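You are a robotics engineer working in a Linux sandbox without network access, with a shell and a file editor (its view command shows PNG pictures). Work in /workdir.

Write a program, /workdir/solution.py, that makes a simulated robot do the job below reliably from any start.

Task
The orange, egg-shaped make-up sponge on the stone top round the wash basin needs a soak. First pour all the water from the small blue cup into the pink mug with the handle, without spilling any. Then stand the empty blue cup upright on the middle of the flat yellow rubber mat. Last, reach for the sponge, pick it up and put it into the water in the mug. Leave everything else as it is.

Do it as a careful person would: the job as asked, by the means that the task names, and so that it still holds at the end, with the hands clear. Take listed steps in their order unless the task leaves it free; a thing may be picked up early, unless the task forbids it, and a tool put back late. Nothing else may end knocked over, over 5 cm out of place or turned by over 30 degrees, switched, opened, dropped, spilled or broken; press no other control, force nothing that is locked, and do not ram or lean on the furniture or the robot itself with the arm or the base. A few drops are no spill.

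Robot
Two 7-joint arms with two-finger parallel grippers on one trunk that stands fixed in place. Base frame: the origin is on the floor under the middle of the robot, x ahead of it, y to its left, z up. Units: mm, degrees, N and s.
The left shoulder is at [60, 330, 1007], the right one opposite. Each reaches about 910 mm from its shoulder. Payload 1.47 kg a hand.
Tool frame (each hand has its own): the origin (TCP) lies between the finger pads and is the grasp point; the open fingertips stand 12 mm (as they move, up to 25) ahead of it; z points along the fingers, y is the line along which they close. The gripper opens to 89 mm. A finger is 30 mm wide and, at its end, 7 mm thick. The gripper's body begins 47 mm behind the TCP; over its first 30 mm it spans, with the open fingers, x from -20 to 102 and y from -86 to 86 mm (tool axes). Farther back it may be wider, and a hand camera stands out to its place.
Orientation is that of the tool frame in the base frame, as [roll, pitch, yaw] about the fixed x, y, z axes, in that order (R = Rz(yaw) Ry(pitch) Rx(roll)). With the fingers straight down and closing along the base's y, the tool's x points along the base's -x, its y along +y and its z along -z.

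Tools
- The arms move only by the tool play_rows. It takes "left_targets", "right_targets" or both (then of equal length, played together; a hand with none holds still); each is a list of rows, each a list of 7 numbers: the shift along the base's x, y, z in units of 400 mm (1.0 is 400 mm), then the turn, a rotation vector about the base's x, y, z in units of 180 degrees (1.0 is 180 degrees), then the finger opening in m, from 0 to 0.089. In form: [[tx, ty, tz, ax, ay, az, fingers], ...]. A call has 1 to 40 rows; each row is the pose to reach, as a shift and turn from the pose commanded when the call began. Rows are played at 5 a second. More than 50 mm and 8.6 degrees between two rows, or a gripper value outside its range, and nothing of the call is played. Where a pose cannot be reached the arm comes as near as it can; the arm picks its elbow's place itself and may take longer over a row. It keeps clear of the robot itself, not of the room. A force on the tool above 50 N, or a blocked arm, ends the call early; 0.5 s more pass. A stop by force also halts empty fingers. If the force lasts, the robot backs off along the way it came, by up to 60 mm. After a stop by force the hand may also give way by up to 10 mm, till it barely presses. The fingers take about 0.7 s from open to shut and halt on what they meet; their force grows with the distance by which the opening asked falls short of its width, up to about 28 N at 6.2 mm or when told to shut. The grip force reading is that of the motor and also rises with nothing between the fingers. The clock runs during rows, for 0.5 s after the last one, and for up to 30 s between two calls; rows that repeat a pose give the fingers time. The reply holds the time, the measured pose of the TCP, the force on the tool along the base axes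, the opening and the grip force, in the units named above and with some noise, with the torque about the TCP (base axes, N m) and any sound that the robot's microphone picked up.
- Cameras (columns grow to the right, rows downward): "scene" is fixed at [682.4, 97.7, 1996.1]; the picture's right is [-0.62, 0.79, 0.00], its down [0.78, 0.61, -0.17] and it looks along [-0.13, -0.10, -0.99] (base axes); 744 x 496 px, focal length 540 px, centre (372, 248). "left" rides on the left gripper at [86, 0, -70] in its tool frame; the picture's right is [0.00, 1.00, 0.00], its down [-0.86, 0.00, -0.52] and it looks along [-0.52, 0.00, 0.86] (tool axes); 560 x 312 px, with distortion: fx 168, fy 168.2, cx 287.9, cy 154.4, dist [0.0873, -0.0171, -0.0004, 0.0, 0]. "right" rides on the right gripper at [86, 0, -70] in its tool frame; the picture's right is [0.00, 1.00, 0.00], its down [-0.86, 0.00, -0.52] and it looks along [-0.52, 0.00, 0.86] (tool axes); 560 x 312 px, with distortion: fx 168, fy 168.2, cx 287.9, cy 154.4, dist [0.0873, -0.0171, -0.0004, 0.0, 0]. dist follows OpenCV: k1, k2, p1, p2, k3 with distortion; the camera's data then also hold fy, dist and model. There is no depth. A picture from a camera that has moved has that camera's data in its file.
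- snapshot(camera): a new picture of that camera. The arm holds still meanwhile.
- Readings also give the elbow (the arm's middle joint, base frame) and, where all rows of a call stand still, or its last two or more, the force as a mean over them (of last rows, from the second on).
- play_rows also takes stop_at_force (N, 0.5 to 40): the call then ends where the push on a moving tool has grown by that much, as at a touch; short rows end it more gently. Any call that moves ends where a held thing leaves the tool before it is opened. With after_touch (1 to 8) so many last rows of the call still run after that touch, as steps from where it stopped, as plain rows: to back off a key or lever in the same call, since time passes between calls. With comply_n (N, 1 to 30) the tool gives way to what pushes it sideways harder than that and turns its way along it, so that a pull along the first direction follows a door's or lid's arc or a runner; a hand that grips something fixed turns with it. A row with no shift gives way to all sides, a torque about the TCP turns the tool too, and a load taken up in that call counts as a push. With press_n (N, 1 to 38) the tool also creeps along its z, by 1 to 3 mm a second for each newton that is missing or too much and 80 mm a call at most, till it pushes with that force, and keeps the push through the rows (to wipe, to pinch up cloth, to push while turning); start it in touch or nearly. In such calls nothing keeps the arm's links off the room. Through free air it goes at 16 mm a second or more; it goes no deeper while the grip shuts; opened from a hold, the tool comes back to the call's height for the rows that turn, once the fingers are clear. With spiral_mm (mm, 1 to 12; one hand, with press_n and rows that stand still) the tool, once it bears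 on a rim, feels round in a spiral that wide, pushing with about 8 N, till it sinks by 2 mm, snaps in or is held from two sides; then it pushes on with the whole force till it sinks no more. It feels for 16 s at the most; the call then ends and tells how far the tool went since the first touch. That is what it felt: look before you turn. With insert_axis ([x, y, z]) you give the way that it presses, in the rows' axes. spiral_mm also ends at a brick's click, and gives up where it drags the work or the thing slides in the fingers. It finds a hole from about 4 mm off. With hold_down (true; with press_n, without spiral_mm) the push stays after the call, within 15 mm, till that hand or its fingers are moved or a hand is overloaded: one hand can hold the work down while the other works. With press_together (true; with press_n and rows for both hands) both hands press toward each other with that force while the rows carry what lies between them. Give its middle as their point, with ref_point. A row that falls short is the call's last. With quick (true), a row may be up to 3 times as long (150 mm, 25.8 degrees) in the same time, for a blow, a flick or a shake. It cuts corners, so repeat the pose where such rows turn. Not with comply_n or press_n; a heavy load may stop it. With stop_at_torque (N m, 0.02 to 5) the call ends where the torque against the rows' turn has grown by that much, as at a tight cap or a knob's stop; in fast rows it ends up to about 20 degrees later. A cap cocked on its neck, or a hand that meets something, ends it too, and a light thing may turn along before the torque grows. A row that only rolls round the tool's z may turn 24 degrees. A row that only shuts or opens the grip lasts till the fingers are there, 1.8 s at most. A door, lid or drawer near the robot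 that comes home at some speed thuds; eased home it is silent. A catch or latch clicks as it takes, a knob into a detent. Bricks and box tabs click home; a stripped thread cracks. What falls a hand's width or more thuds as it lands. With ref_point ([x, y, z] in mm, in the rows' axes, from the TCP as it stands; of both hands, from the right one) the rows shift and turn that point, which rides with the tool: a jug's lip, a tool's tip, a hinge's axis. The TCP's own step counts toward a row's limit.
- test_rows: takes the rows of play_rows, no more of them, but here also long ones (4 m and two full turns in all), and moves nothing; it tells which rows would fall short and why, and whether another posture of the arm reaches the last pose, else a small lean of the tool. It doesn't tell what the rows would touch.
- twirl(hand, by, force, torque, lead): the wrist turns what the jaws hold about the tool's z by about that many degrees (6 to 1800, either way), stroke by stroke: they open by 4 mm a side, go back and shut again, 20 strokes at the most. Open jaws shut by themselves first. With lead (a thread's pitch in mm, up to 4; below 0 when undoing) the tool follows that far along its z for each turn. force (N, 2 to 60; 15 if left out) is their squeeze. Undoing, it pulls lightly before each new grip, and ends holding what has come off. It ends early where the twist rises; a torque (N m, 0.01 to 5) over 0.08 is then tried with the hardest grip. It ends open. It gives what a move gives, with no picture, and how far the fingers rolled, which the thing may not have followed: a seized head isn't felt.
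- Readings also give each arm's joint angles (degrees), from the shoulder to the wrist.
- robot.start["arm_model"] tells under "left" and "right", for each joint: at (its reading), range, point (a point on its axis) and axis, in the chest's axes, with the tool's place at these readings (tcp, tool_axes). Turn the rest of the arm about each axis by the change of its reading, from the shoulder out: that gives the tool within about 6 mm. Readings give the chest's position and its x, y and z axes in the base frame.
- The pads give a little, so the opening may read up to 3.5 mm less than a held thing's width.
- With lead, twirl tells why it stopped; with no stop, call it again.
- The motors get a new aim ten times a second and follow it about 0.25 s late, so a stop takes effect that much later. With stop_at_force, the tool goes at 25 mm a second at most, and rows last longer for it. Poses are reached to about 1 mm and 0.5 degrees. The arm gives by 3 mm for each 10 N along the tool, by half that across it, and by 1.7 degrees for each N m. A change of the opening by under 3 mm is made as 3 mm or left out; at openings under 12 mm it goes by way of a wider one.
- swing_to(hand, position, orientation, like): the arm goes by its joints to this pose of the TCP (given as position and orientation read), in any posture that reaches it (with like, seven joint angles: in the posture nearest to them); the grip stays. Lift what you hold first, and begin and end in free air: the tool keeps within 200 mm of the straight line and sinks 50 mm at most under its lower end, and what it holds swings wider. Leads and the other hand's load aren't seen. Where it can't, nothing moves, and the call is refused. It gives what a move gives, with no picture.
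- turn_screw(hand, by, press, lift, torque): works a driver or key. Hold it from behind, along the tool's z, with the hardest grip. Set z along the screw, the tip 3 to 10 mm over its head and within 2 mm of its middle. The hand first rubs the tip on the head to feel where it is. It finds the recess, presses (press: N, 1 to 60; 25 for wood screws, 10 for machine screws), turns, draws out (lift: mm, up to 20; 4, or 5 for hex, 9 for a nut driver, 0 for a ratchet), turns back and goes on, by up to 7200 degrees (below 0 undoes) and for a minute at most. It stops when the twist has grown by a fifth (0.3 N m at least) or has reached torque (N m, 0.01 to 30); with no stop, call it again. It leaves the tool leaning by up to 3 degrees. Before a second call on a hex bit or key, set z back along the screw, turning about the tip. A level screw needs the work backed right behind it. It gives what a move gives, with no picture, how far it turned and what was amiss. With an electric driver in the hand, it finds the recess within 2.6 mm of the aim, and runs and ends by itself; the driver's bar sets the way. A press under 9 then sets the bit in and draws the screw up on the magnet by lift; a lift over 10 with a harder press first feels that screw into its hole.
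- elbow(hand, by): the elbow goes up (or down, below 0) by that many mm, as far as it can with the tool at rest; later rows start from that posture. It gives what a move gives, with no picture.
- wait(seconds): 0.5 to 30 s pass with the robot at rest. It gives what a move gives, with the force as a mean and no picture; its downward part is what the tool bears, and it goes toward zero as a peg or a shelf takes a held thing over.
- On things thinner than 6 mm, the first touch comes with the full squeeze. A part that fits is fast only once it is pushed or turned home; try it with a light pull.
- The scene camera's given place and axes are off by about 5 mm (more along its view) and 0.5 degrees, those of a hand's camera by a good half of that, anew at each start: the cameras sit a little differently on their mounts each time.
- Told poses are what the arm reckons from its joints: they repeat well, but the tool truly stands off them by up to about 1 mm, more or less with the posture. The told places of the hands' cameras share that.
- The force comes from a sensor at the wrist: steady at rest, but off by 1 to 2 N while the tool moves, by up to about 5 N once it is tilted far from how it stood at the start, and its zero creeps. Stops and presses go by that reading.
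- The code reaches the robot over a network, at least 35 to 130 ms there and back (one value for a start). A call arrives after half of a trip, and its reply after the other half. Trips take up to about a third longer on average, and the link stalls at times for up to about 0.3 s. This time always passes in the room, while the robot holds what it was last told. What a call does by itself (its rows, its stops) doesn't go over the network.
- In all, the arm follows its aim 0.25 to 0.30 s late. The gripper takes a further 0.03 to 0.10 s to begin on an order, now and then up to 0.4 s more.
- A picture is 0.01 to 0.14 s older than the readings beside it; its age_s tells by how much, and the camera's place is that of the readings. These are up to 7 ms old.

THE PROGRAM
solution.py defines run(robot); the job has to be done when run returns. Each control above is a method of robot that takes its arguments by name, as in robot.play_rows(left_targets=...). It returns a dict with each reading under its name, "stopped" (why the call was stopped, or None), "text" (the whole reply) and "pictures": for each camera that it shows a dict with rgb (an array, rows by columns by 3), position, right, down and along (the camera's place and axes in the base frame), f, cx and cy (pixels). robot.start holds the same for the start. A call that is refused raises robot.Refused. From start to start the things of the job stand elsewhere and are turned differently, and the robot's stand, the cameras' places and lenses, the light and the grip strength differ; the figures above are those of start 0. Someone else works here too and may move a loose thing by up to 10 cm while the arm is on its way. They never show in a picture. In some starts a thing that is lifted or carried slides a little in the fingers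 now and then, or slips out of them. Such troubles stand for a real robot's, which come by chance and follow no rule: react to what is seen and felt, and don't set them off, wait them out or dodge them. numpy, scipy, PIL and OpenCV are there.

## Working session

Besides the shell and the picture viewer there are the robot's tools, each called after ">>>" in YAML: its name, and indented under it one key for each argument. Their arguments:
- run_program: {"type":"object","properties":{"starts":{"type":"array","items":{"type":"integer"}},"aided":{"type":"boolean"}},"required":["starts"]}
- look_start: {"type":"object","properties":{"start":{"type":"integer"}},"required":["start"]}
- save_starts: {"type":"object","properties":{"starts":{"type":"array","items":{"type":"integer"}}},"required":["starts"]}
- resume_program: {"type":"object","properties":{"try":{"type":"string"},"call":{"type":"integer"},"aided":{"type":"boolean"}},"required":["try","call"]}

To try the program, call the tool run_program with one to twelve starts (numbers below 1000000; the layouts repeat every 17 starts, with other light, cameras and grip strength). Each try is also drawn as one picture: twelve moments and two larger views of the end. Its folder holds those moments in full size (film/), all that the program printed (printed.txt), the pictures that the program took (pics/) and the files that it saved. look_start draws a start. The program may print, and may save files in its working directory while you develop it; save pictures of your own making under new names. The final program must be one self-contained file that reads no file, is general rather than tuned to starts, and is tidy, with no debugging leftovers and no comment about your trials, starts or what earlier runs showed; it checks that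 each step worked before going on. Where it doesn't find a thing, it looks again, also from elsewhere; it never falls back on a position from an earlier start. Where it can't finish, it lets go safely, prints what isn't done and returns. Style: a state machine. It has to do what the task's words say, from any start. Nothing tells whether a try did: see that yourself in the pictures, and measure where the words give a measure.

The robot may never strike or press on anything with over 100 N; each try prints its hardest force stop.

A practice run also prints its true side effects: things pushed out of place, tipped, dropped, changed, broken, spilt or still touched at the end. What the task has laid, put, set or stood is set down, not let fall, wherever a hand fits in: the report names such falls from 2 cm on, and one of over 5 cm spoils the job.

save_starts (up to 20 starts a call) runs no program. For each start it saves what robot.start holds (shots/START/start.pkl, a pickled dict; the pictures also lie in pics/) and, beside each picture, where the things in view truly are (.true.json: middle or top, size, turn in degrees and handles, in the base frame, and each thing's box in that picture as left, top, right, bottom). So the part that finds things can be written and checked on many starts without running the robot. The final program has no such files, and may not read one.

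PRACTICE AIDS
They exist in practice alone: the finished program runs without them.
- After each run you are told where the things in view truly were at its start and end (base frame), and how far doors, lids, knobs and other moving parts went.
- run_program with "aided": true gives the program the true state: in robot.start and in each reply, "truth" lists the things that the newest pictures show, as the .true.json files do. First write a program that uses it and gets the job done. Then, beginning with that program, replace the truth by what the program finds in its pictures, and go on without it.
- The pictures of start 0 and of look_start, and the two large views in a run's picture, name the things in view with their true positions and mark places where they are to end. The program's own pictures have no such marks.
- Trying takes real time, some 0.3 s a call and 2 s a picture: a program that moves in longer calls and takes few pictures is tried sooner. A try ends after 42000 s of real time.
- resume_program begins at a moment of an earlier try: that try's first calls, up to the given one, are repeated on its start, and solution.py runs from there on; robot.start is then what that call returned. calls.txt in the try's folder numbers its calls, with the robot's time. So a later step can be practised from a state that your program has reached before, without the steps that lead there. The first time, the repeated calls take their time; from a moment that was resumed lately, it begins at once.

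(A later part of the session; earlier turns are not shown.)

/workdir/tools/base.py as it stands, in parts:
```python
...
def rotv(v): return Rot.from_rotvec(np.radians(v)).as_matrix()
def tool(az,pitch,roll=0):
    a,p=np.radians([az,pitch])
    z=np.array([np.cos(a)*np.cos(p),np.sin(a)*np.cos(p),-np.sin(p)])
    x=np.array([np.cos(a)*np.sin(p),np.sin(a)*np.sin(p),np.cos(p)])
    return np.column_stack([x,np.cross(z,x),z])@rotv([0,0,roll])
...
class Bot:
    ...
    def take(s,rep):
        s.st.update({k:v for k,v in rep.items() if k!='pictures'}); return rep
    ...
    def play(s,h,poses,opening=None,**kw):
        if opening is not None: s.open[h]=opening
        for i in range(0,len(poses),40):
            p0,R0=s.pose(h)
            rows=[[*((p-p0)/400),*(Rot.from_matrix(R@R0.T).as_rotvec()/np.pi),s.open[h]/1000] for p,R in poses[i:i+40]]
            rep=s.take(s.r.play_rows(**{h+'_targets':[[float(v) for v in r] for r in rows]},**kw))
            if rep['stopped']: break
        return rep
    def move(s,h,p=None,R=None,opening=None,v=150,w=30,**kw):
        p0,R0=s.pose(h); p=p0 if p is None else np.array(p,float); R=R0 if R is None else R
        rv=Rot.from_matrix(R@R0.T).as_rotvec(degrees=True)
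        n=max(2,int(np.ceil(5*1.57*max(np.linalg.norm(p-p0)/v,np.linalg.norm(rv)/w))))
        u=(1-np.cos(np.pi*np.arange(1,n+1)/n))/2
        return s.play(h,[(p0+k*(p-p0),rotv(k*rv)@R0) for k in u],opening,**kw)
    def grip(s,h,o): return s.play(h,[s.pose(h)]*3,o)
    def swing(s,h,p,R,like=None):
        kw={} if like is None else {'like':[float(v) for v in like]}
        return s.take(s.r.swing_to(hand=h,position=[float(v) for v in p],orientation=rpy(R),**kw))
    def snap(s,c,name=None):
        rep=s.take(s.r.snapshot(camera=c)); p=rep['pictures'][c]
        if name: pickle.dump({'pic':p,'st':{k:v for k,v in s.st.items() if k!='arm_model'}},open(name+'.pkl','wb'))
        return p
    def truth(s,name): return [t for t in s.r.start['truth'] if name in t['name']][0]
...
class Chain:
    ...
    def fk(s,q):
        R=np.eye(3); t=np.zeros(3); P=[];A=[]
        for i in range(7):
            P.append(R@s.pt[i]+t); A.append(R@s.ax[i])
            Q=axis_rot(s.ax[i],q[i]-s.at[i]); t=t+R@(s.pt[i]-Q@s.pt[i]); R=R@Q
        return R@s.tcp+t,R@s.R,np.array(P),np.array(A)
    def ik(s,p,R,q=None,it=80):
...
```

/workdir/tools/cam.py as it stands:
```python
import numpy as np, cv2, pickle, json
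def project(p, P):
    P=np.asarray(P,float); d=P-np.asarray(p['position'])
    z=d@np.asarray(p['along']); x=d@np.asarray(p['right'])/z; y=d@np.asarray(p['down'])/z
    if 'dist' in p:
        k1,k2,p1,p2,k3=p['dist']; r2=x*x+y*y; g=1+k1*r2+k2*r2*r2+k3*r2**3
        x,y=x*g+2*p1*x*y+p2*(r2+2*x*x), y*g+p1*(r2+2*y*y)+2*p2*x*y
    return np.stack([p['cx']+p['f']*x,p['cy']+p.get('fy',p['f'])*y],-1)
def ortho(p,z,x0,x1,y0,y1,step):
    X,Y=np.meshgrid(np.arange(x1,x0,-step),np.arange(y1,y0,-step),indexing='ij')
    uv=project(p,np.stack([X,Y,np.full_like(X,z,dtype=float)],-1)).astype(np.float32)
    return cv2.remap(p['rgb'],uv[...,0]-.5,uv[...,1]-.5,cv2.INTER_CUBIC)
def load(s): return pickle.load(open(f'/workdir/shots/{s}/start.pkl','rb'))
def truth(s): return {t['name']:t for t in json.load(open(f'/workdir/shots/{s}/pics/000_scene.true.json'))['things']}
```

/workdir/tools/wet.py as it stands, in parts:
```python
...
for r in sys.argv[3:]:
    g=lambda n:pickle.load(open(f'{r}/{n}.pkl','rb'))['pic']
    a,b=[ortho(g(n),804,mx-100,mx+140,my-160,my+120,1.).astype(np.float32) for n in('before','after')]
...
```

View /workdir/view/a.png

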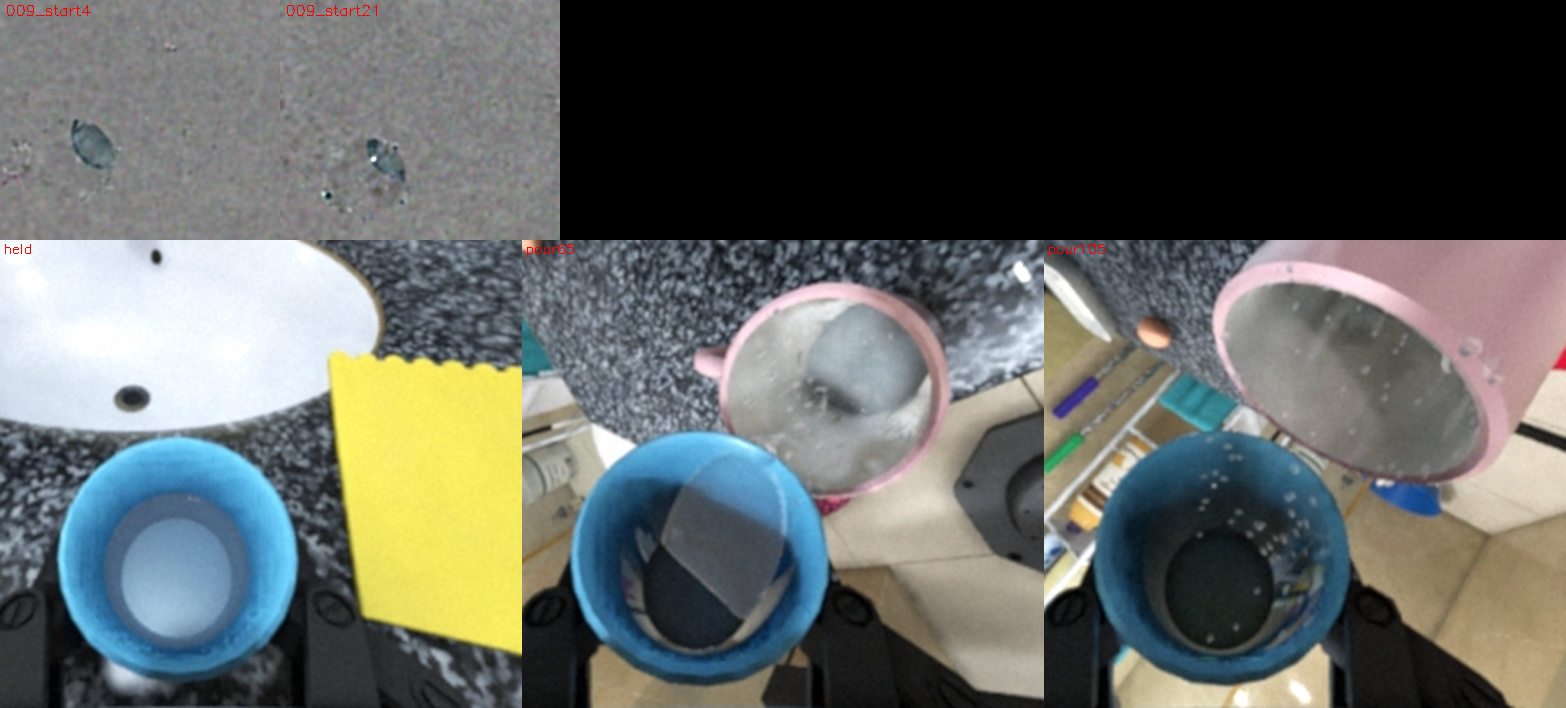

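```bash
cd /workdir; cat > tools/ikfit.py <<'E'
import sys; sys.path.insert(0,'/workdir/tools')
from base import *
from cam import load
import re
np.set_printoptions(precision=0,suppress=True)
def follow(c,q,poses,W,lam=1e-4,L=300,sub=2):
    out=[]
    for p,R in poses:
        for k in range(6):
            x,Q,P,A=c.fk(q)
            e=np.r_[(p-x)/L,Rot.from_matrix(R@Q.T).as_rotvec()]
            if np.linalg.norm(e)<1e-4: break
            J=np.vstack([np.cross(A,x-P).T/L,A.T])
            q=q+W*(J.T@np.linalg.solve((J*W)@J.T+lam*np.eye(6),e))
        out.append(q)
    return np.array(out)
def interp(a,b,n):
    rv=Rot.from_matrix(b[1]@a[1].T).as_rotvec(degrees=True)
    return [(a[0]+k*(b[0]-a[0]),rotv(k*rv)@a[1]) for k in np.arange(1,n+1)/n]
if __name__=='__main__':
    c=Chain(load(0),'right'); S=[]
    for l in open('/workdir/runs/003_start0/printed.txt'):
        m=re.match(r'(\w*) t [\d.]+ right (\[.*?\]) (\[.*?\]).* q (\[.*?\])',l)
        if m: S.append((m[1],np.array(eval(m[2])),Rot.from_euler('xyz',eval(m[3]),degrees=True).as_matrix(),np.array(eval(m[4]))))
    for a,b in zip(S[:-1],S[1:]):
        if np.abs(a[3]-b[3]).max()<1: continue
        q=follow(c,np.radians(a[3]),interp(a[1:3],b[1:3],15),np.ones(7))[-1]
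        print(b[0].ljust(8),b[3],np.degrees(q)-b[3])
E
python3 tools/ikfit.py
```

```text
         [ 30.  28.   1. 151.   0. -64.  -0.] [-2.  0.  2. -0.  0. -0. -1.]
         [ 30.  38.   1. 137.   0. -60.  -1.] [ 0.  0. -0. -0. -0.  0.  0.]
lifted   [ 30.  30.   1. 140.   1. -55.  -1.] [ 0. -0. -0. -0. -0. -0.  0.]
up       [ 29.  10.   2. 142.   1. -37.  -1.] [ 0. -0. -0.  0. -0. -0.  0.]
before   [ 32.  24.   8. 124.  -6. -32.  -0.] [ 0. -0. -0. -0. -0. -0.  0.]
over     [ 35.  38.   7. 101.  -8. -24.  -4.] [ 0.  0. -0. -0.  0.  0.  0.]
tilt25   [ 39.  39.  -0.  99. -15. -26. -16.] [-0.  0.  0. -0. -0. -0.  0.]
tilt40   [ 43.  40.  -7.  98. -18. -28. -26.] [ 0. -0. -0. -0. -0.  0.  0.]
tilt55   [ 46.  42. -13.  97. -22. -31. -36.] [ 0. -0. -0. -0. -0.  0.  0.]
tilt70   [ 52.  44. -21.  96. -21. -34. -47.] [ 0.  0. -0. -0.  0. -0. -0.]
tilt85   [ 58.  46. -28.  96. -21. -36. -58.] [ 0.  0. -0. -0.  0.  0.  0.]
tilt105  [ 64.  49. -38.  95. -22. -39. -73.] [ 0.  0. -0. -0.  0.  0.  0.]
back     [ 36.  37.   6. 101.  -5. -23.  -6.] [-1.  0.  1.  0.  1.  0. -2.]
after    [ 31.  24.  10. 124.  -6. -33.  -1.] [ 0.  0. -0. -0. -0.  0.  0.]
mat      [  9.   6. -10. 152.  -1. -43.   2.] [ 1.  0. -1. -0. -0. -0.  0.]
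down     [  9.  38. -12. 139.  -3. -61.   8.] [-3. -0.  3. -0.  1.  0. -2.]
         [ 12. -15. -12. 172.   4. -43.  -5.] [ 1.  0. -1. -0.  0. -0. -0.]
```

```bash
cd /workdir; cat > tools/search.py <<'E'
import sys; sys.path.insert(0,'/workdir/tools')
from ikfit import *
from cam import truth
import itertools
HH=[80,76,58,36,22,20]
def pour(mug,az,P,LAM,a0,k,ts):
    R0=tool(0,P); lam=np.radians(LAM); d0=np.array([np.cos(lam),np.sin(lam),0]); ax=np.cross([0,0,1],d0); out=[]; s=np.sign(LAM)
    for t in ts:
        Q=rotv([0,0,az+s*(a0+k*t)])@rotv(ax*t)
        d=Q[:,2]*[1,1,0]; d/=np.linalg.norm(d)
        out.append((mug-8*d+[0,0,np.interp(t,[0,20,45,70,90,110],HH)]-Q@(np.array([0,0,29])+28.5*d0),Q@R0))
    return out
if __name__=='__main__':
  st=load(0); ts=np.arange(5,106,5.)
  for h,dist in (('right',540),('right',650),('right',760),('right',830)):
    c=Chain(st,h); az=40; mug=np.array([60+dist*np.cos(np.radians(az)),-330+dist*np.sin(np.radians(az)),919])
    for P,LAM in itertools.product((25,40),(15,28,40)):
        best=[]
        for a0,k in itertools.product((-40,-20,0,20),(0,.3,.6,.9)):
            poses=pour(mug,az,P,LAM,a0,k,ts)
            first=(mug-[100*np.cos(np.radians(az)),100*np.sin(np.radians(az)),-55],tool(az,P))
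            q,e=c.ik(*first)
            qs=follow(c,q,interp(first,poses[0],6)+poses,np.ones(7),lam=1e-3)
            err=max(np.linalg.norm(c.fk(q)[0]-p[0]) for q,p in zip(qs[6:],poses))
            qs=np.degrees(qs[6:]); rate=np.abs(np.diff(qs,axis=0)).max()/5
            if err<1 and qs[:,3].min()>40: best.append((round(rate,2),a0,k,qs[-1].round().tolist(),round(qs[:,3].min())))
        print(dist,P,LAM,len(best),*sorted(best)[:1],[b[:3] for b in sorted(best)[1:3]])
E
time python3 tools/search.py | sed 's/np.float64//g'
```

```text
540 25 15 8 ((2.23), 0, 0, [33.0, 49.0, 33.0, 52.0, -38.0, 125.0, 1.0], 52) [((2.81), 20, 0.6), ((2.97), 20, 0.9)]
540 25 28 11 ((1.8), 0, 0.3, [66.0, 16.0, -11.0, 104.0, -46.0, 76.0, -24.0], 104) [((2.43), 20, 0.6), ((2.62), 20, 0.9)]
540 25 40 13 ((1.55), 0, 0.3, [18.0, 9.0, 40.0, 121.0, -71.0, 67.0, -11.0], 121) [((2.48), 20, 0.3), ((2.49), -40, 0.6)]
540 40 15 11 ((1.51), 20, 0.3, [102.0, 45.0, -62.0, 92.0, -17.0, 80.0, -54.0], 92) [((1.6), -20, 0.6), ((1.7), 20, 0)]
540 40 28 13 ((1.19), 20, 0, [87.0, 41.0, -41.0, 83.0, -27.0, 94.0, -29.0], 83) [((1.24), 20, 0.3), ((1.37), -20, 0.6)]
540 40 40 15 ((0.94), 20, 0.3, [100.0, 9.0, -46.0, 126.0, -79.0, 56.0, -11.0], 126) [((0.99), -40, 0.6), ((1.09), -40, 0.3)]
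650 25 15 3 ((6.77), 0, 0.6, [21.0, 46.0, 52.0, 72.0, -74.0, 96.0, -43.0], 72) [((7.32), -20, 0.9), ((10.03), 0, 0.9)]
650 25 28 4 ((2.29), 0, 0.3, [42.0, 39.0, 19.0, 72.0, -58.0, 89.0, -28.0], 72) [((6.45), -20, 0.9), ((7.0), 0, 0.6)]
650 25 40 9 ((1.35), 0, 0.3, [66.0, 26.0, -17.0, 97.0, -58.0, 58.0, -23.0], 97) [((2.98), 20, 0.3), ((3.0), 20, 0.6)]
650 40 15 2 ((2.85), 0, 0.6, [39.0, 48.0, 30.0, 64.0, -73.0, 101.0, -44.0], 61) [((3.05), 0, 0.9)]
650 40 28 3 ((1.55), 0, 0.3, [54.0, 53.0, 7.0, 52.0, -60.0, 104.0, -32.0], 52) [((2.37), 0, 0.6), ((2.85), 0, 0.9)]
650 40 40 6 ((1.33), 0, 0.3, [55.0, 36.0, 3.0, 84.0, -69.0, 82.0, -18.0], 84) [((1.45), 20, 0.6), ((1.59), 20, 0.3)]
760 25 15 0 []
760 25 28 7 ((1.41), -20, 0.9, [71.0, 47.0, -41.0, 76.0, -14.0, 33.0, -81.0], 63) [((1.65), 0, 0.6), ((1.75), 20, 0.3)]
760 25 40 10 ((1.19), -20, 0.9, [68.0, 42.0, -38.0, 91.0, -14.0, 2.0, -87.0], 81) [((1.25), 0, 0.3), ((1.3), -20, 0.6)]
760 40 15 0 []
760 40 28 4 ((1.43), 20, 0.6, [41.0, 42.0, 9.0, 75.0, -80.0, 49.0, -48.0], 53) [((1.61), -20, 0.9), ((1.86), 0, 0.9)]
760 40 40 8 ((0.96), 20, 0.3, [51.0, 46.0, -0.0, 70.0, -76.0, 60.0, -30.0], 66) [((1.2), -20, 0.6), ((1.32), 0, 0.6)]
830 25 15 0 []
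830 25 28 0 []
830 25 40 3 ((1.09), 20, 0.3, [37.0, 61.0, 25.0, 44.0, -79.0, 57.0, -49.0], 40) [((1.26), -20, 0.9), ((1.33), 0, 0.6)]
830 40 15 0 []
830 40 28 0 []
830 40 40 0 []
real	0m9.228s
user	0m9.383s
sys	0m0.028s
```

```bash
cd /workdir; cat >> tools/base.py <<'E'
def follow(c,q,poses):
    out=[]
    for p,R in poses:
        for k in range(6):
            x,Q,P,A=c.fk(q)
            e=np.r_[(p-x)/300,Rot.from_matrix(R@Q.T).as_rotvec()]
            if np.linalg.norm(e)<1e-4: break
            J=np.vstack([np.cross(A,x-P).T/300,A.T])
            q=q+J.T@np.linalg.solve(J@J.T+1e-3*np.eye(6),e)
        out.append(q)
    return np.array(out)
def interp(a,b,n):
    rv=Rot.from_matrix(b[1]@a[1].T).as_rotvec(degrees=True)
    return [(a[0]+k*(b[0]-a[0]),rotv(k*rv)@a[1]) for k in np.arange(1,n+1)/n]
E
cat > exp.py <<'E'
import itertools
def run(robot):
    seed=int(abs(robot.start['pictures']['scene']['position']).sum()*10)
    VAR=[(28,38),(40,38),(28,24),(54,38)]
    LAM,RATE=VAR[seed%len(VAR)]; BACK=8; HH=[80,76,58,36,22,20]; P=25
    b=Bot(robot); h='right'; c=Chain(robot.start,h)
    cup=np.array(b.truth('cup')['centre']); m=b.truth('mug'); a=np.radians(m['yaw'])
    mug=np.array(m['centre'])-19.5*np.array([np.cos(a),np.sin(a),0]); mug[2]=919
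    az=lambda p,y=-330:np.degrees(np.arctan2(p[1]-y,p[0]-60))
    R=tool(az(cup),P); G=cup+[0,0,1]
    p=G-60*R[:,2]+[0,0,130]; q,e=c.ik(p,R); b.swing(h,p,R,like=np.degrees(q))
    b.move(h,G-70*R[:,2]); b.move(h,G,v=80); b.grip(h,60); b.grip(h,50)
    b.move(h,G+[0,0,60],v=100)
    look=(np.array([513,16,900.]),tool(45,P)); b.move(h,*look); b.move(h,*look); b.snap(h,'before')
    b.move(h,mug+[-70,-80,65])
    R0=tool(0,P); lam=np.radians(LAM); d0=np.array([np.cos(lam),np.sin(lam),0]); ax=np.cross([0,0,1],d0)
    def pose(t,a0,k):
        Q=rotv([0,0,az(mug)+a0+k*t])@rotv(ax*t)
        d=Q[:,2]*[1,1,0]; d/=np.linalg.norm(d)
        return mug-BACK*d+[0,0,np.interp(t,[0,20,45,70,90,110],HH)]-Q@(np.array([0,0,29])+28.5*d0),Q@R0
    best=[]; q=np.radians(b.st[h+'_joint angles'])
    for a0,k in itertools.product((-20,-10,0,10,20),(0,.15,.3,.45,.6)):
        poses=[pose(t,a0,k) for t in np.arange(5,106,5.)]
        qs=follow(c,q,interp(b.pose(h),poses[0],6)+poses)[6:]
        err=max(np.linalg.norm(c.fk(x)[0]-p[0]) for x,p in zip(qs,poses)); qs=np.degrees(qs)
        if err<1 and qs[:,3].min()>40: best.append((np.abs(np.diff(qs,axis=0)).max()/5,a0,k))
    cond,a0,k=min(best)
    b.move(h,*pose(5,a0,k),v=100)
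    step=min(RATE/5,8.3/np.hypot(1,k)); ts=[5,6,8.5,12.5]
    while ts[-1]<108: ts.append(min(108,ts[-1]+min(step,ts[-1]-ts[-2]+1.5)))
    t0=b.st['time']
    b.play(h,[pose(t,a0,k) for t in ts]); print('LAM',LAM,'RATE',round(step*5),'cond %.2f'%cond,a0,k,'extra %.1f'%(b.st['time']-t0-len(ts)/5))
    b.take(robot.wait(seconds=2))
    b.play(h,[pose(t,a0,k) for t in np.arange(104,4,-5.)])
    b.move(h,mug+[-70,-80,65],look[1]); b.move(h,*look); b.move(h,*look); b.snap(h,'after')
    b.move(h,G+[0,0,60],R); b.move(h,G,v=80); b.grip(h,89);b.move(h,G-70*R[:,2])
E
cat tools/base.py exp.py > solution.py
cat > tools/wet2.py <<'E'
import sys,glob; sys.path.insert(0,'/workdir/tools')
from cam import *
from PIL import Image
ims=[]
for r in sys.argv[1:]:
    g=lambda n:pickle.load(open(f'{r}/{n}.pkl','rb'))['pic']['rgb'].astype(np.float32).mean(2)
    a,b=g('before'),g('after')
    W=np.eye(3,dtype=np.float32); mask=np.zeros(a.shape,np.uint8); mask[:150,100:460]=1
    _,W=cv2.findTransformECC(a,b,W,cv2.MOTION_HOMOGRAPHY,(3,50,1e-5),mask,3)
    b=cv2.warpPerspective(b,W,a.shape[::-1],flags=cv2.INTER_LINEAR|cv2.WARP_INVERSE_MAP)
    d=np.clip(128+5*cv2.GaussianBlur(b-a*np.median((b/(a+1))[:150]),(0,0),1.),0,255).astype(np.uint8)[20:200,130:440]
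    d=cv2.cvtColor(d,cv2.COLOR_GRAY2RGB)
    cv2.putText(d,r.split('start')[-1]+' '+open(r+'/printed.txt').read()[:26],(5,15),0,.45,(255,0,0),1); ims.append(d)
while len(ims)%4: ims.append(ims[0]*0)
Image.fromarray(np.vstack([np.hstack(ims[i:i+4]) for i in range(0,len(ims),4)])).save('/workdir/view/a.png')
E
```

```text
(no output)
```

>>> run_program:
  starts: [0,17,34,51,68,85,102,119,136,153]
  aided: true

```text
start 0: the program ran to its end; ended at 44 s after 22 calls; force stops 0; side effects: none; picture: runs/010_start0/film.png
truly, at the start (base frame, mm): dosing cup middle [566.0, -34.0, 834.0], turned -104.0 degrees; pink tooth mug middle [579.0, 220.0, 862.0], turned 135.0 degrees; silicone soap mat middle [637.0, -341.0, 806.0], turned 90.0 degrees; make-up sponge middle [697.0, 348.0, 821.0]
truly, at the end (base frame, mm): dosing cup middle [564.0, -36.0, 834.0], turned -113.0 degrees; pink tooth mug middle [579.0, 220.0, 862.0], turned 135.0 degrees; silicone soap mat middle [637.0, -341.0, 806.0], turned 90.0 degrees; make-up sponge middle [697.0, 348.0, 821.0]; vanity left door middle [523.0, 45.0, 454.0], turned to 0.0 degrees (shut 0.0, open 100.0); small perfume cap middle [752.0, -442.0, 858.0], turned -70.0 degrees; small perfume bottle middle [752.0, -442.0, 834.0], turned -70.0 degrees
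truly, parts that move: vanity left door turns from 0 (shut) to 100 (open) degrees: 0 at the start, 0 to 0 on the way, 0 at the end; basin tap lever turns from 0 (shut) to 25 (open) degrees: -0 at the start, -0 to -0 on the way, -0 at the end
LAM 28 RATE 24 cond 1.51 0 0.45 extra 0.6

start 17: the program ran to its end; ended at 45 s after 22 calls; force stops 0; side effects: none; picture: runs/010_start17/film.png
truly, at the start (base frame, mm): dosing cup middle [566.0, -34.0, 834.0], turned -104.0 degrees; pink tooth mug middle [579.0, 220.0, 862.0], turned 135.0 degrees; silicone soap mat middle [637.0, -341.0, 806.0], turned 90.0 degrees; make-up sponge middle [697.0, 348.0, 821.0]
truly, at the end (base frame, mm): dosing cup middle [567.0, -34.0, 834.0], turned -104.0 degrees; pink tooth mug middle [579.0, 220.0, 862.0], turned 135.0 degrees; silicone soap mat middle [637.0, -341.0, 806.0], turned 90.0 degrees; make-up sponge middle [697.0, 348.0, 821.0]; vanity left door middle [523.0, 45.0, 454.0], turned to 0.0 degrees (shut 0.0, open 100.0); small perfume cap middle [752.0, -442.0, 858.0], turned -70.0 degrees; small perfume bottle middle [752.0, -442.0, 834.0], turned -70.0 degrees
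truly, parts that move: vanity left door turns from 0 (shut) to 100 (open) degrees: 0 at the start, 0 to 0 on the way, 0 at the end; basin tap lever turns from 0 (shut) to 25 (open) degrees: -0 at the start, -0 to -0 on the way, -0 at the end
LAM 28 RATE 38 cond 1.51 0 0.45 extra 0.8

start 34: the program ran to its end; ended at 43 s after 22 calls; force stops 0; side effects: none; picture: runs/010_start34/film.png
truly, at the start (base frame, mm): dosing cup middle [566.0, -34.0, 834.0], turned -104.0 degrees; pink tooth mug middle [579.0, 220.0, 862.0], turned 135.0 degrees; silicone soap mat middle [637.0, -341.0, 806.0], turned 90.0 degrees; make-up sponge middle [697.0, 348.0, 821.0]; face towel middle [675.0, -404.0, 1428.0], its own corners [[567.0, -492.0, 1338.0], [788.0, -330.0, 1352.0], [778.0, -326.0, 1303.0], [567.0, -485.0, 1317.0]], 9% lying open
truly, at the end (base frame, mm): dosing cup middle [567.0, -33.0, 834.0], turned -104.0 degrees; pink tooth mug middle [579.0, 220.0, 862.0], turned 135.0 degrees; silicone soap mat middle [637.0, -341.0, 806.0], turned 90.0 degrees; make-up sponge middle [697.0, 348.0, 821.0]; vanity left door middle [523.0, 45.0, 454.0], turned to 0.0 degrees (shut 0.0, open 100.0); small perfume cap middle [752.0, -442.0, 858.0], turned -70.0 degrees; small perfume bottle middle [752.0, -442.0, 834.0], turned -70.0 degrees
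truly, parts that move: vanity left door turns from 0 (shut) to 100 (open) degrees: 0 at the start, 0 to 0 on the way, 0 at the end; basin tap lever turns from 0 (shut) to 25 (open) degrees: -0 at the start, -0 to -0 on the way, -0 at the end
LAM 28 RATE 24 cond 1.45 -10 0.6 extra 0.6

start 51: the program ran to its end; ended at 44 s after 22 calls; force stops 0; side effects: none; picture: runs/010_start51/film.png
truly, at the start (base frame, mm): dosing cup middle [566.0, -34.0, 834.0], turned -104.0 degrees; pink tooth mug middle [579.0, 220.0, 862.0], turned 135.0 degrees; silicone soap mat middle [637.0, -341.0, 806.0], turned 90.0 degrees; make-up sponge middle [697.0, 348.0, 821.0]
truly, at the end (base frame, mm): dosing cup middle [567.0, -34.0, 834.0], turned -107.0 degrees; pink tooth mug middle [579.0, 220.0, 862.0], turned 135.0 degrees; silicone soap mat middle [637.0, -341.0, 806.0], turned 90.0 degrees; make-up sponge middle [697.0, 348.0, 821.0]; vanity left door middle [523.0, 45.0, 454.0], turned to 0.0 degrees (shut 0.0, open 100.0); small perfume cap middle [752.0, -442.0, 858.0], turned -70.0 degrees; small perfume bottle middle [752.0, -442.0, 834.0], turned -70.0 degrees
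truly, parts that move: vanity left door turns from 0 (shut) to 100 (open) degrees: 0 at the start, 0 to 0 on the way, 0 at the end; basin tap lever turns from 0 (shut) to 25 (open) degrees: -0 at the start, -0 to -0 on the way, -0 at the end
LAM 28 RATE 38 cond 1.51 0 0.45 extra 1.4

start 68: the program ran to its end; ended at 42 s after 22 calls; force stops 0; side effects: none; picture: runs/010_start68/film.png
truly, at the start (base frame, mm): dosing cup middle [566.0, -34.0, 834.0], turned -104.0 degrees; pink tooth mug middle [579.0, 220.0, 862.0], turned 135.0 degrees; silicone soap mat middle [637.0, -341.0, 806.0], turned 90.0 degrees; make-up sponge middle [697.0, 348.0, 821.0]
truly, at the end (base frame, mm): dosing cup middle [566.0, -34.0, 834.0], turned -104.0 degrees; pink tooth mug middle [579.0, 220.0, 862.0], turned 135.0 degrees; silicone soap mat middle [637.0, -341.0, 806.0], turned 90.0 degrees; make-up sponge middle [697.0, 348.0, 821.0]; vanity left door middle [523.0, 45.0, 454.0], turned to 0.0 degrees (shut 0.0, open 100.0); small perfume cap middle [752.0, -442.0, 858.0], turned -70.0 degrees; small perfume bottle middle [752.0, -442.0, 834.0], turned -70.0 degrees
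truly, parts that move: vanity left door turns from 0 (shut) to 100 (open) degrees: 0 at the start, 0 to 0 on the way, 0 at the end; basin tap lever turns from 0 (shut) to 25 (open) degrees: -0 at the start, -0 to -0 on the way, -0 at the end
LAM 28 RATE 24 cond 1.45 -10 0.6 extra 0.6

start 85: the program ran to its end; ended at 42 s after 22 calls; force stops 0; side effects: none; picture: runs/010_start85/film.png
truly, at the start (base frame, mm): dosing cup middle [566.0, -34.0, 834.0], turned -104.0 degrees; pink tooth mug middle [579.0, 220.0, 862.0], turned 135.0 degrees; silicone soap mat middle [637.0, -341.0, 806.0], turned 90.0 degrees; make-up sponge middle [697.0, 348.0, 821.0]; face towel middle [675.0, -404.0, 1428.0], its own corners [[567.0, -492.0, 1338.0], [788.0, -330.0, 1352.0], [778.0, -326.0, 1303.0], [567.0, -485.0, 1317.0]], 9% lying open
truly, at the end (base frame, mm): dosing cup middle [566.0, -34.0, 834.0], turned -104.0 degrees; pink tooth mug middle [579.0, 220.0, 862.0], turned 135.0 degrees; silicone soap mat middle [637.0, -341.0, 806.0], turned 90.0 degrees; make-up sponge middle [697.0, 348.0, 821.0]; vanity left door middle [523.0, 45.0, 454.0], turned to 0.0 degrees (shut 0.0, open 100.0); small perfume cap middle [752.0, -442.0, 858.0], turned -70.0 degrees; small perfume bottle middle [752.0, -442.0, 834.0], turned -70.0 degrees
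truly, parts that move: vanity left door turns from 0 (shut) to 100 (open) degrees: 0 at the start, 0 to 0 on the way, 0 at the end; basin tap lever turns from 0 (shut) to 25 (open) degrees: -0 at the start, -0 to -0 on the way, -0 at the end
LAM 28 RATE 36 cond 1.45 -10 0.6 extra 0.6

start 102: the program ran to its end; ended at 43 s after 22 calls; force stops 0; side effects: none; picture: runs/010_start102/film.png
truly, at the start (base frame, mm): dosing cup middle [566.0, -34.0, 834.0], turned -104.0 degrees; pink tooth mug middle [579.0, 220.0, 862.0], turned 135.0 degrees; silicone soap mat middle [637.0, -341.0, 806.0], turned 90.0 degrees; make-up sponge middle [697.0, 348.0, 821.0]
truly, at the end (base frame, mm): dosing cup middle [566.0, -33.0, 834.0], turned -104.0 degrees; pink tooth mug middle [579.0, 220.0, 862.0], turned 135.0 degrees; silicone soap mat middle [637.0, -341.0, 806.0], turned 90.0 degrees; make-up sponge middle [697.0, 348.0, 821.0]; vanity left door middle [523.0, 45.0, 454.0], turned to 0.0 degrees (shut 0.0, open 100.0); small perfume cap middle [752.0, -442.0, 858.0], turned -70.0 degrees; small perfume bottle middle [752.0, -442.0, 834.0], turned -70.0 degrees
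truly, parts that move: vanity left door turns from 0 (shut) to 100 (open) degrees: 0 at the start, 0 to 0 on the way, 0 at the end; basin tap lever turns from 0 (shut) to 25 (open) degrees: -0 at the start, -0 to -0 on the way, -0 at the end
LAM 40 RATE 38 cond 1.24 10 0.15 extra 0.8

start 119: the program ran to its end; ended at 41 s after 22 calls; force stops 0; side effects: none; picture: runs/010_start119/film.png
truly, at the start (base frame, mm): dosing cup middle [566.0, -34.0, 834.0], turned -104.0 degrees; pink tooth mug middle [579.0, 220.0, 862.0], turned 135.0 degrees; silicone soap mat middle [637.0, -341.0, 806.0], turned 90.0 degrees; make-up sponge middle [697.0, 348.0, 821.0]
truly, at the end (base frame, mm): dosing cup middle [566.0, -34.0, 834.0], turned -104.0 degrees; pink tooth mug middle [579.0, 220.0, 862.0], turned 135.0 degrees; silicone soap mat middle [637.0, -341.0, 806.0], turned 90.0 degrees; make-up sponge middle [697.0, 348.0, 821.0]; vanity left door middle [523.0, 45.0, 454.0], turned to 0.0 degrees (shut 0.0, open 100.0); small perfume cap middle [752.0, -442.0, 858.0], turned -70.0 degrees; small perfume bottle middle [752.0, -442.0, 834.0], turned -70.0 degrees
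truly, parts that move: vanity left door turns from 0 (shut) to 100 (open) degrees: 0 at the start, 0 to 0 on the way, 0 at the end; basin tap lever turns from 0 (shut) to 25 (open) degrees: -0 at the start, -0 to -0 on the way, -0 at the end
LAM 28 RATE 38 cond 1.51 0 0.45 extra 0.7

start 136: the program ran to its end; ended at 45 s after 22 calls; force stops 0; side effects: none; picture: runs/010_start136/film.png
truly, at the start (base frame, mm): dosing cup middle [566.0, -34.0, 834.0], turned -104.0 degrees; pink tooth mug middle [579.0, 220.0, 862.0], turned 135.0 degrees; silicone soap mat middle [637.0, -341.0, 806.0], turned 90.0 degrees; make-up sponge middle [697.0, 348.0, 821.0]
truly, at the end (base frame, mm): dosing cup middle [566.0, -34.0, 834.0], turned -104.0 degrees; pink tooth mug middle [579.0, 220.0, 862.0], turned 135.0 degrees; silicone soap mat middle [637.0, -341.0, 806.0], turned 90.0 degrees; make-up sponge middle [697.0, 348.0, 821.0]; vanity left door middle [523.0, 45.0, 454.0], turned to 0.0 degrees (shut 0.0, open 100.0); small perfume cap middle [752.0, -442.0, 858.0], turned -70.0 degrees; small perfume bottle middle [752.0, -442.0, 834.0], turned -70.0 degrees
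truly, parts that move: vanity left door turns from 0 (shut) to 100 (open) degrees: 0 at the start, 0 to 0 on the way, 0 at the end; basin tap lever turns from 0 (shut) to 25 (open) degrees: -0 at the start, -0 to -0 on the way, -0 at the end
LAM 28 RATE 24 cond 1.51 0 0.45 extra 0.6

start 153: the program ran to its end; ended at 43 s after 22 calls; force stops 0; side effects: none; picture: runs/010_start153/film.png
truly, at the start (base frame, mm): dosing cup middle [566.0, -34.0, 834.0], turned -104.0 degrees; pink tooth mug middle [579.0, 220.0, 862.0], turned 135.0 degrees; silicone soap mat middle [637.0, -341.0, 806.0], turned 90.0 degrees; make-up sponge middle [697.0, 348.0, 821.0]
truly, at the end (base frame, mm): dosing cup middle [566.0, -34.0, 834.0], turned -105.0 degrees; pink tooth mug middle [579.0, 220.0, 862.0], turned 135.0 degrees; silicone soap mat middle [637.0, -341.0, 806.0], turned 90.0 degrees; make-up sponge middle [697.0, 348.0, 821.0]; vanity left door middle [523.0, 45.0, 454.0], turned to 0.0 degrees (shut 0.0, open 100.0); small perfume cap middle [752.0, -442.0, 858.0], turned -70.0 degrees; small perfume bottle middle [752.0, -442.0, 834.0], turned -70.0 degrees
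truly, parts that move: vanity left door turns from 0 (shut) to 100 (open) degrees: 0 at the start, 0 to 0 on the way, 0 at the end; basin tap lever turns from 0 (shut) to 25 (open) degrees: -0 at the start, -0 to -0 on the way, -0 at the end
LAM 28 RATE 24 cond 1.51 0 0.45 extra 0.6
```

```bash
cd /workdir && python3 tools/wet2.py runs/010_start* ; ls; ls runs | tail -30; cat tools/base.py
```

```text
exp.py
pics
runs
shots
solution.py
start0
tools
view
004_start0
005_start0
005_start16
006_start102
006_start119
006_start136
006_start17
006_start34
006_start51
006_start68
006_start85
007_start102
007_start136
007_start17
007_start34
008_start16
008_start33
008_start50
009_start21
009_start4
010_start0
010_start102
010_start119
010_start136
010_start153
010_start17
010_start34
010_start51
010_start68
010_start85
import numpy as np, cv2, pickle
from scipy.spatial.transform import Rotation as Rot
np.set_printoptions(precision=1,suppress=True,linewidth=200)
def rotv(v): return Rot.from_rotvec(np.radians(v)).as_matrix()
def tool(az,pitch,roll=0):
    a,p=np.radians([az,pitch])
    z=np.array([np.cos(a)*np.cos(p),np.sin(a)*np.cos(p),-np.sin(p)])
    x=np.array([np.cos(a)*np.sin(p),np.sin(a)*np.sin(p),np.cos(p)])
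    return np.column_stack([x,np.cross(z,x),z])@rotv([0,0,roll])
def rpy(R): return Rot.from_matrix(R).as_euler('xyz',degrees=True).tolist()
class Bot:
    def __init__(s,robot):
        s.r=robot; s.st=dict(robot.start); s.open={h:min(89,robot.start[h+'_opening']) for h in('left','right')}
    def take(s,rep):
        s.st.update({k:v for k,v in rep.items() if k!='pictures'}); return rep
    def pose(s,h): return np.array(s.st[h+'_position'],float),Rot.from_euler('xyz',s.st[h+'_orientation'],degrees=True).as_matrix()
    def show(s,h,tag=''):
        t=s.st; print(tag,'t',t['time'],h,t[h+'_position'],t[h+'_orientation'],'F',t[h+'_force'],'T',t[h+'_torque'],'open',t[h+'_opening'],t[h+'_grasp_force'],'q',t[h+'_joint angles'],'elb',t[h+'_elbow'],'stop',t.get('stopped'))
    def play(s,h,poses,opening=None,**kw):
        if opening is not None: s.open[h]=opening
        for i in range(0,len(poses),40):
            p0,R0=s.pose(h)
            rows=[[*((p-p0)/400),*(Rot.from_matrix(R@R0.T).as_rotvec()/np.pi),s.open[h]/1000] for p,R in poses[i:i+40]]
            rep=s.take(s.r.play_rows(**{h+'_targets':[[float(v) for v in r] for r in rows]},**kw))
            if rep['stopped']: break
        return rep
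    def move(s,h,p=None,R=None,opening=None,v=150,w=30,**kw):
        p0,R0=s.pose(h); p=p0 if p is None else np.array(p,float); R=R0 if R is None else R
        rv=Rot.from_matrix(R@R0.T).as_rotvec(degrees=True)
        n=max(2,int(np.ceil(5*1.57*max(np.linalg.norm(p-p0)/v,np.linalg.norm(rv)/w))))
        u=(1-np.cos(np.pi*np.arange(1,n+1)/n))/2
        return s.play(h,[(p0+k*(p-p0),rotv(k*rv)@R0) for k in u],opening,**kw)
    def grip(s,h,o): return s.play(h,[s.pose(h)]*3,o)
    def swing(s,h,p,R,like=None):
        kw={} if like is None else {'like':[float(v) for v in like]}
        return s.take(s.r.swing_to(hand=h,position=[float(v) for v in p],orientation=rpy(R),**kw))
    def snap(s,c,name=None):
        rep=s.take(s.r.snapshot(camera=c)); p=rep['pictures'][c]
        if name: pickle.dump({'pic':p,'st':{k:v for k,v in s.st.items() if k!='arm_model'}},open(name+'.pkl','wb'))
        return p
    def truth(s,name): return [t for t in s.r.start['truth'] if name in t['name']][0]
def axis_rot(a,t):
    K=np.array([[0,-a[2],a[1]],[a[2],0,-a[0]],[-a[1],a[0],0]])
    return np.eye(3)+np.sin(t)*K+(1-np.cos(t))*K@K
class Chain:
    def __init__(s,start,hand):
        m=start['arm_model'][hand]
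        C=np.array(start['chest axes']).T; c=np.array(start['chest position'])
        s.at=np.radians(m['at']); s.rng=np.radians(m['range'])
        s.pt=np.array(m['point'])@C.T+c
        s.ax=np.array(m['axis'])@C.T; s.ax/=np.linalg.norm(s.ax,axis=1)[:,None]
        s.tcp=C@np.array(m['tcp'])+c; s.R=C@np.array(m['tool_axes']).T
    def fk(s,q):
        R=np.eye(3); t=np.zeros(3); P=[];A=[]
        for i in range(7):
            P.append(R@s.pt[i]+t); A.append(R@s.ax[i])
            Q=axis_rot(s.ax[i],q[i]-s.at[i]); t=t+R@(s.pt[i]-Q@s.pt[i]); R=R@Q
        return R@s.tcp+t,R@s.R,np.array(P),np.array(A)
    def ik(s,p,R,q=None,it=80):
        if q is None:
            d=np.array(p)-s.pt[0]; q=np.array([np.arctan2(d[1],d[0])*s.ax[0][2],.3,0,1.8,0,0,0])
        q=q.copy()
        for k in range(it):
            x,Q,P,A=s.fk(q)
            e=np.r_[(p-x)/300,Rot.from_matrix(R@Q.T).as_rotvec()]
            if np.linalg.norm(e)<1e-4: break
            J=np.vstack([np.cross(A,x-P).T/300,A.T]); W=np.array([1,1,.05,1,1,1,1])
            d=W*(J.T@np.linalg.solve((J*W)@J.T+1e-3*np.eye(6),e))
            d*=min(1,.3/np.abs(d).max())
            q=np.clip(q+d,s.rng[:,0],s.rng[:,1])
        return q,np.linalg.norm(e)
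def goto(b,h,p,R):
    q,e=Chain(b.r.start,h).ik(np.array(p,float),R); print('ik',np.degrees(q),e)
    b.swing(h,p,R,like=np.degrees(q)); b.show(h,'swung')
def follow(c,q,poses):
    out=[]
    for p,R in poses:
        for k in range(6):
            x,Q,P,A=c.fk(q)
            e=np.r_[(p-x)/300,Rot.from_matrix(R@Q.T).as_rotvec()]
            if np.linalg.norm(e)<1e-4: break
            J=np.vstack([np.cross(A,x-P).T/300,A.T])
            q=q+J.T@np.linalg.solve(J@J.T+1e-3*np.eye(6),e)
        out.append(q)
    return np.array(out)
def interp(a,b,n):
    rv=Rot.from_matrix(b[1]@a[1].T).as_rotvec(degrees=True)
    return [(a[0]+k*(b[0]-a[0]),rotv(k*rv)@a[1]) for k in np.arange(1,n+1)/n]
```

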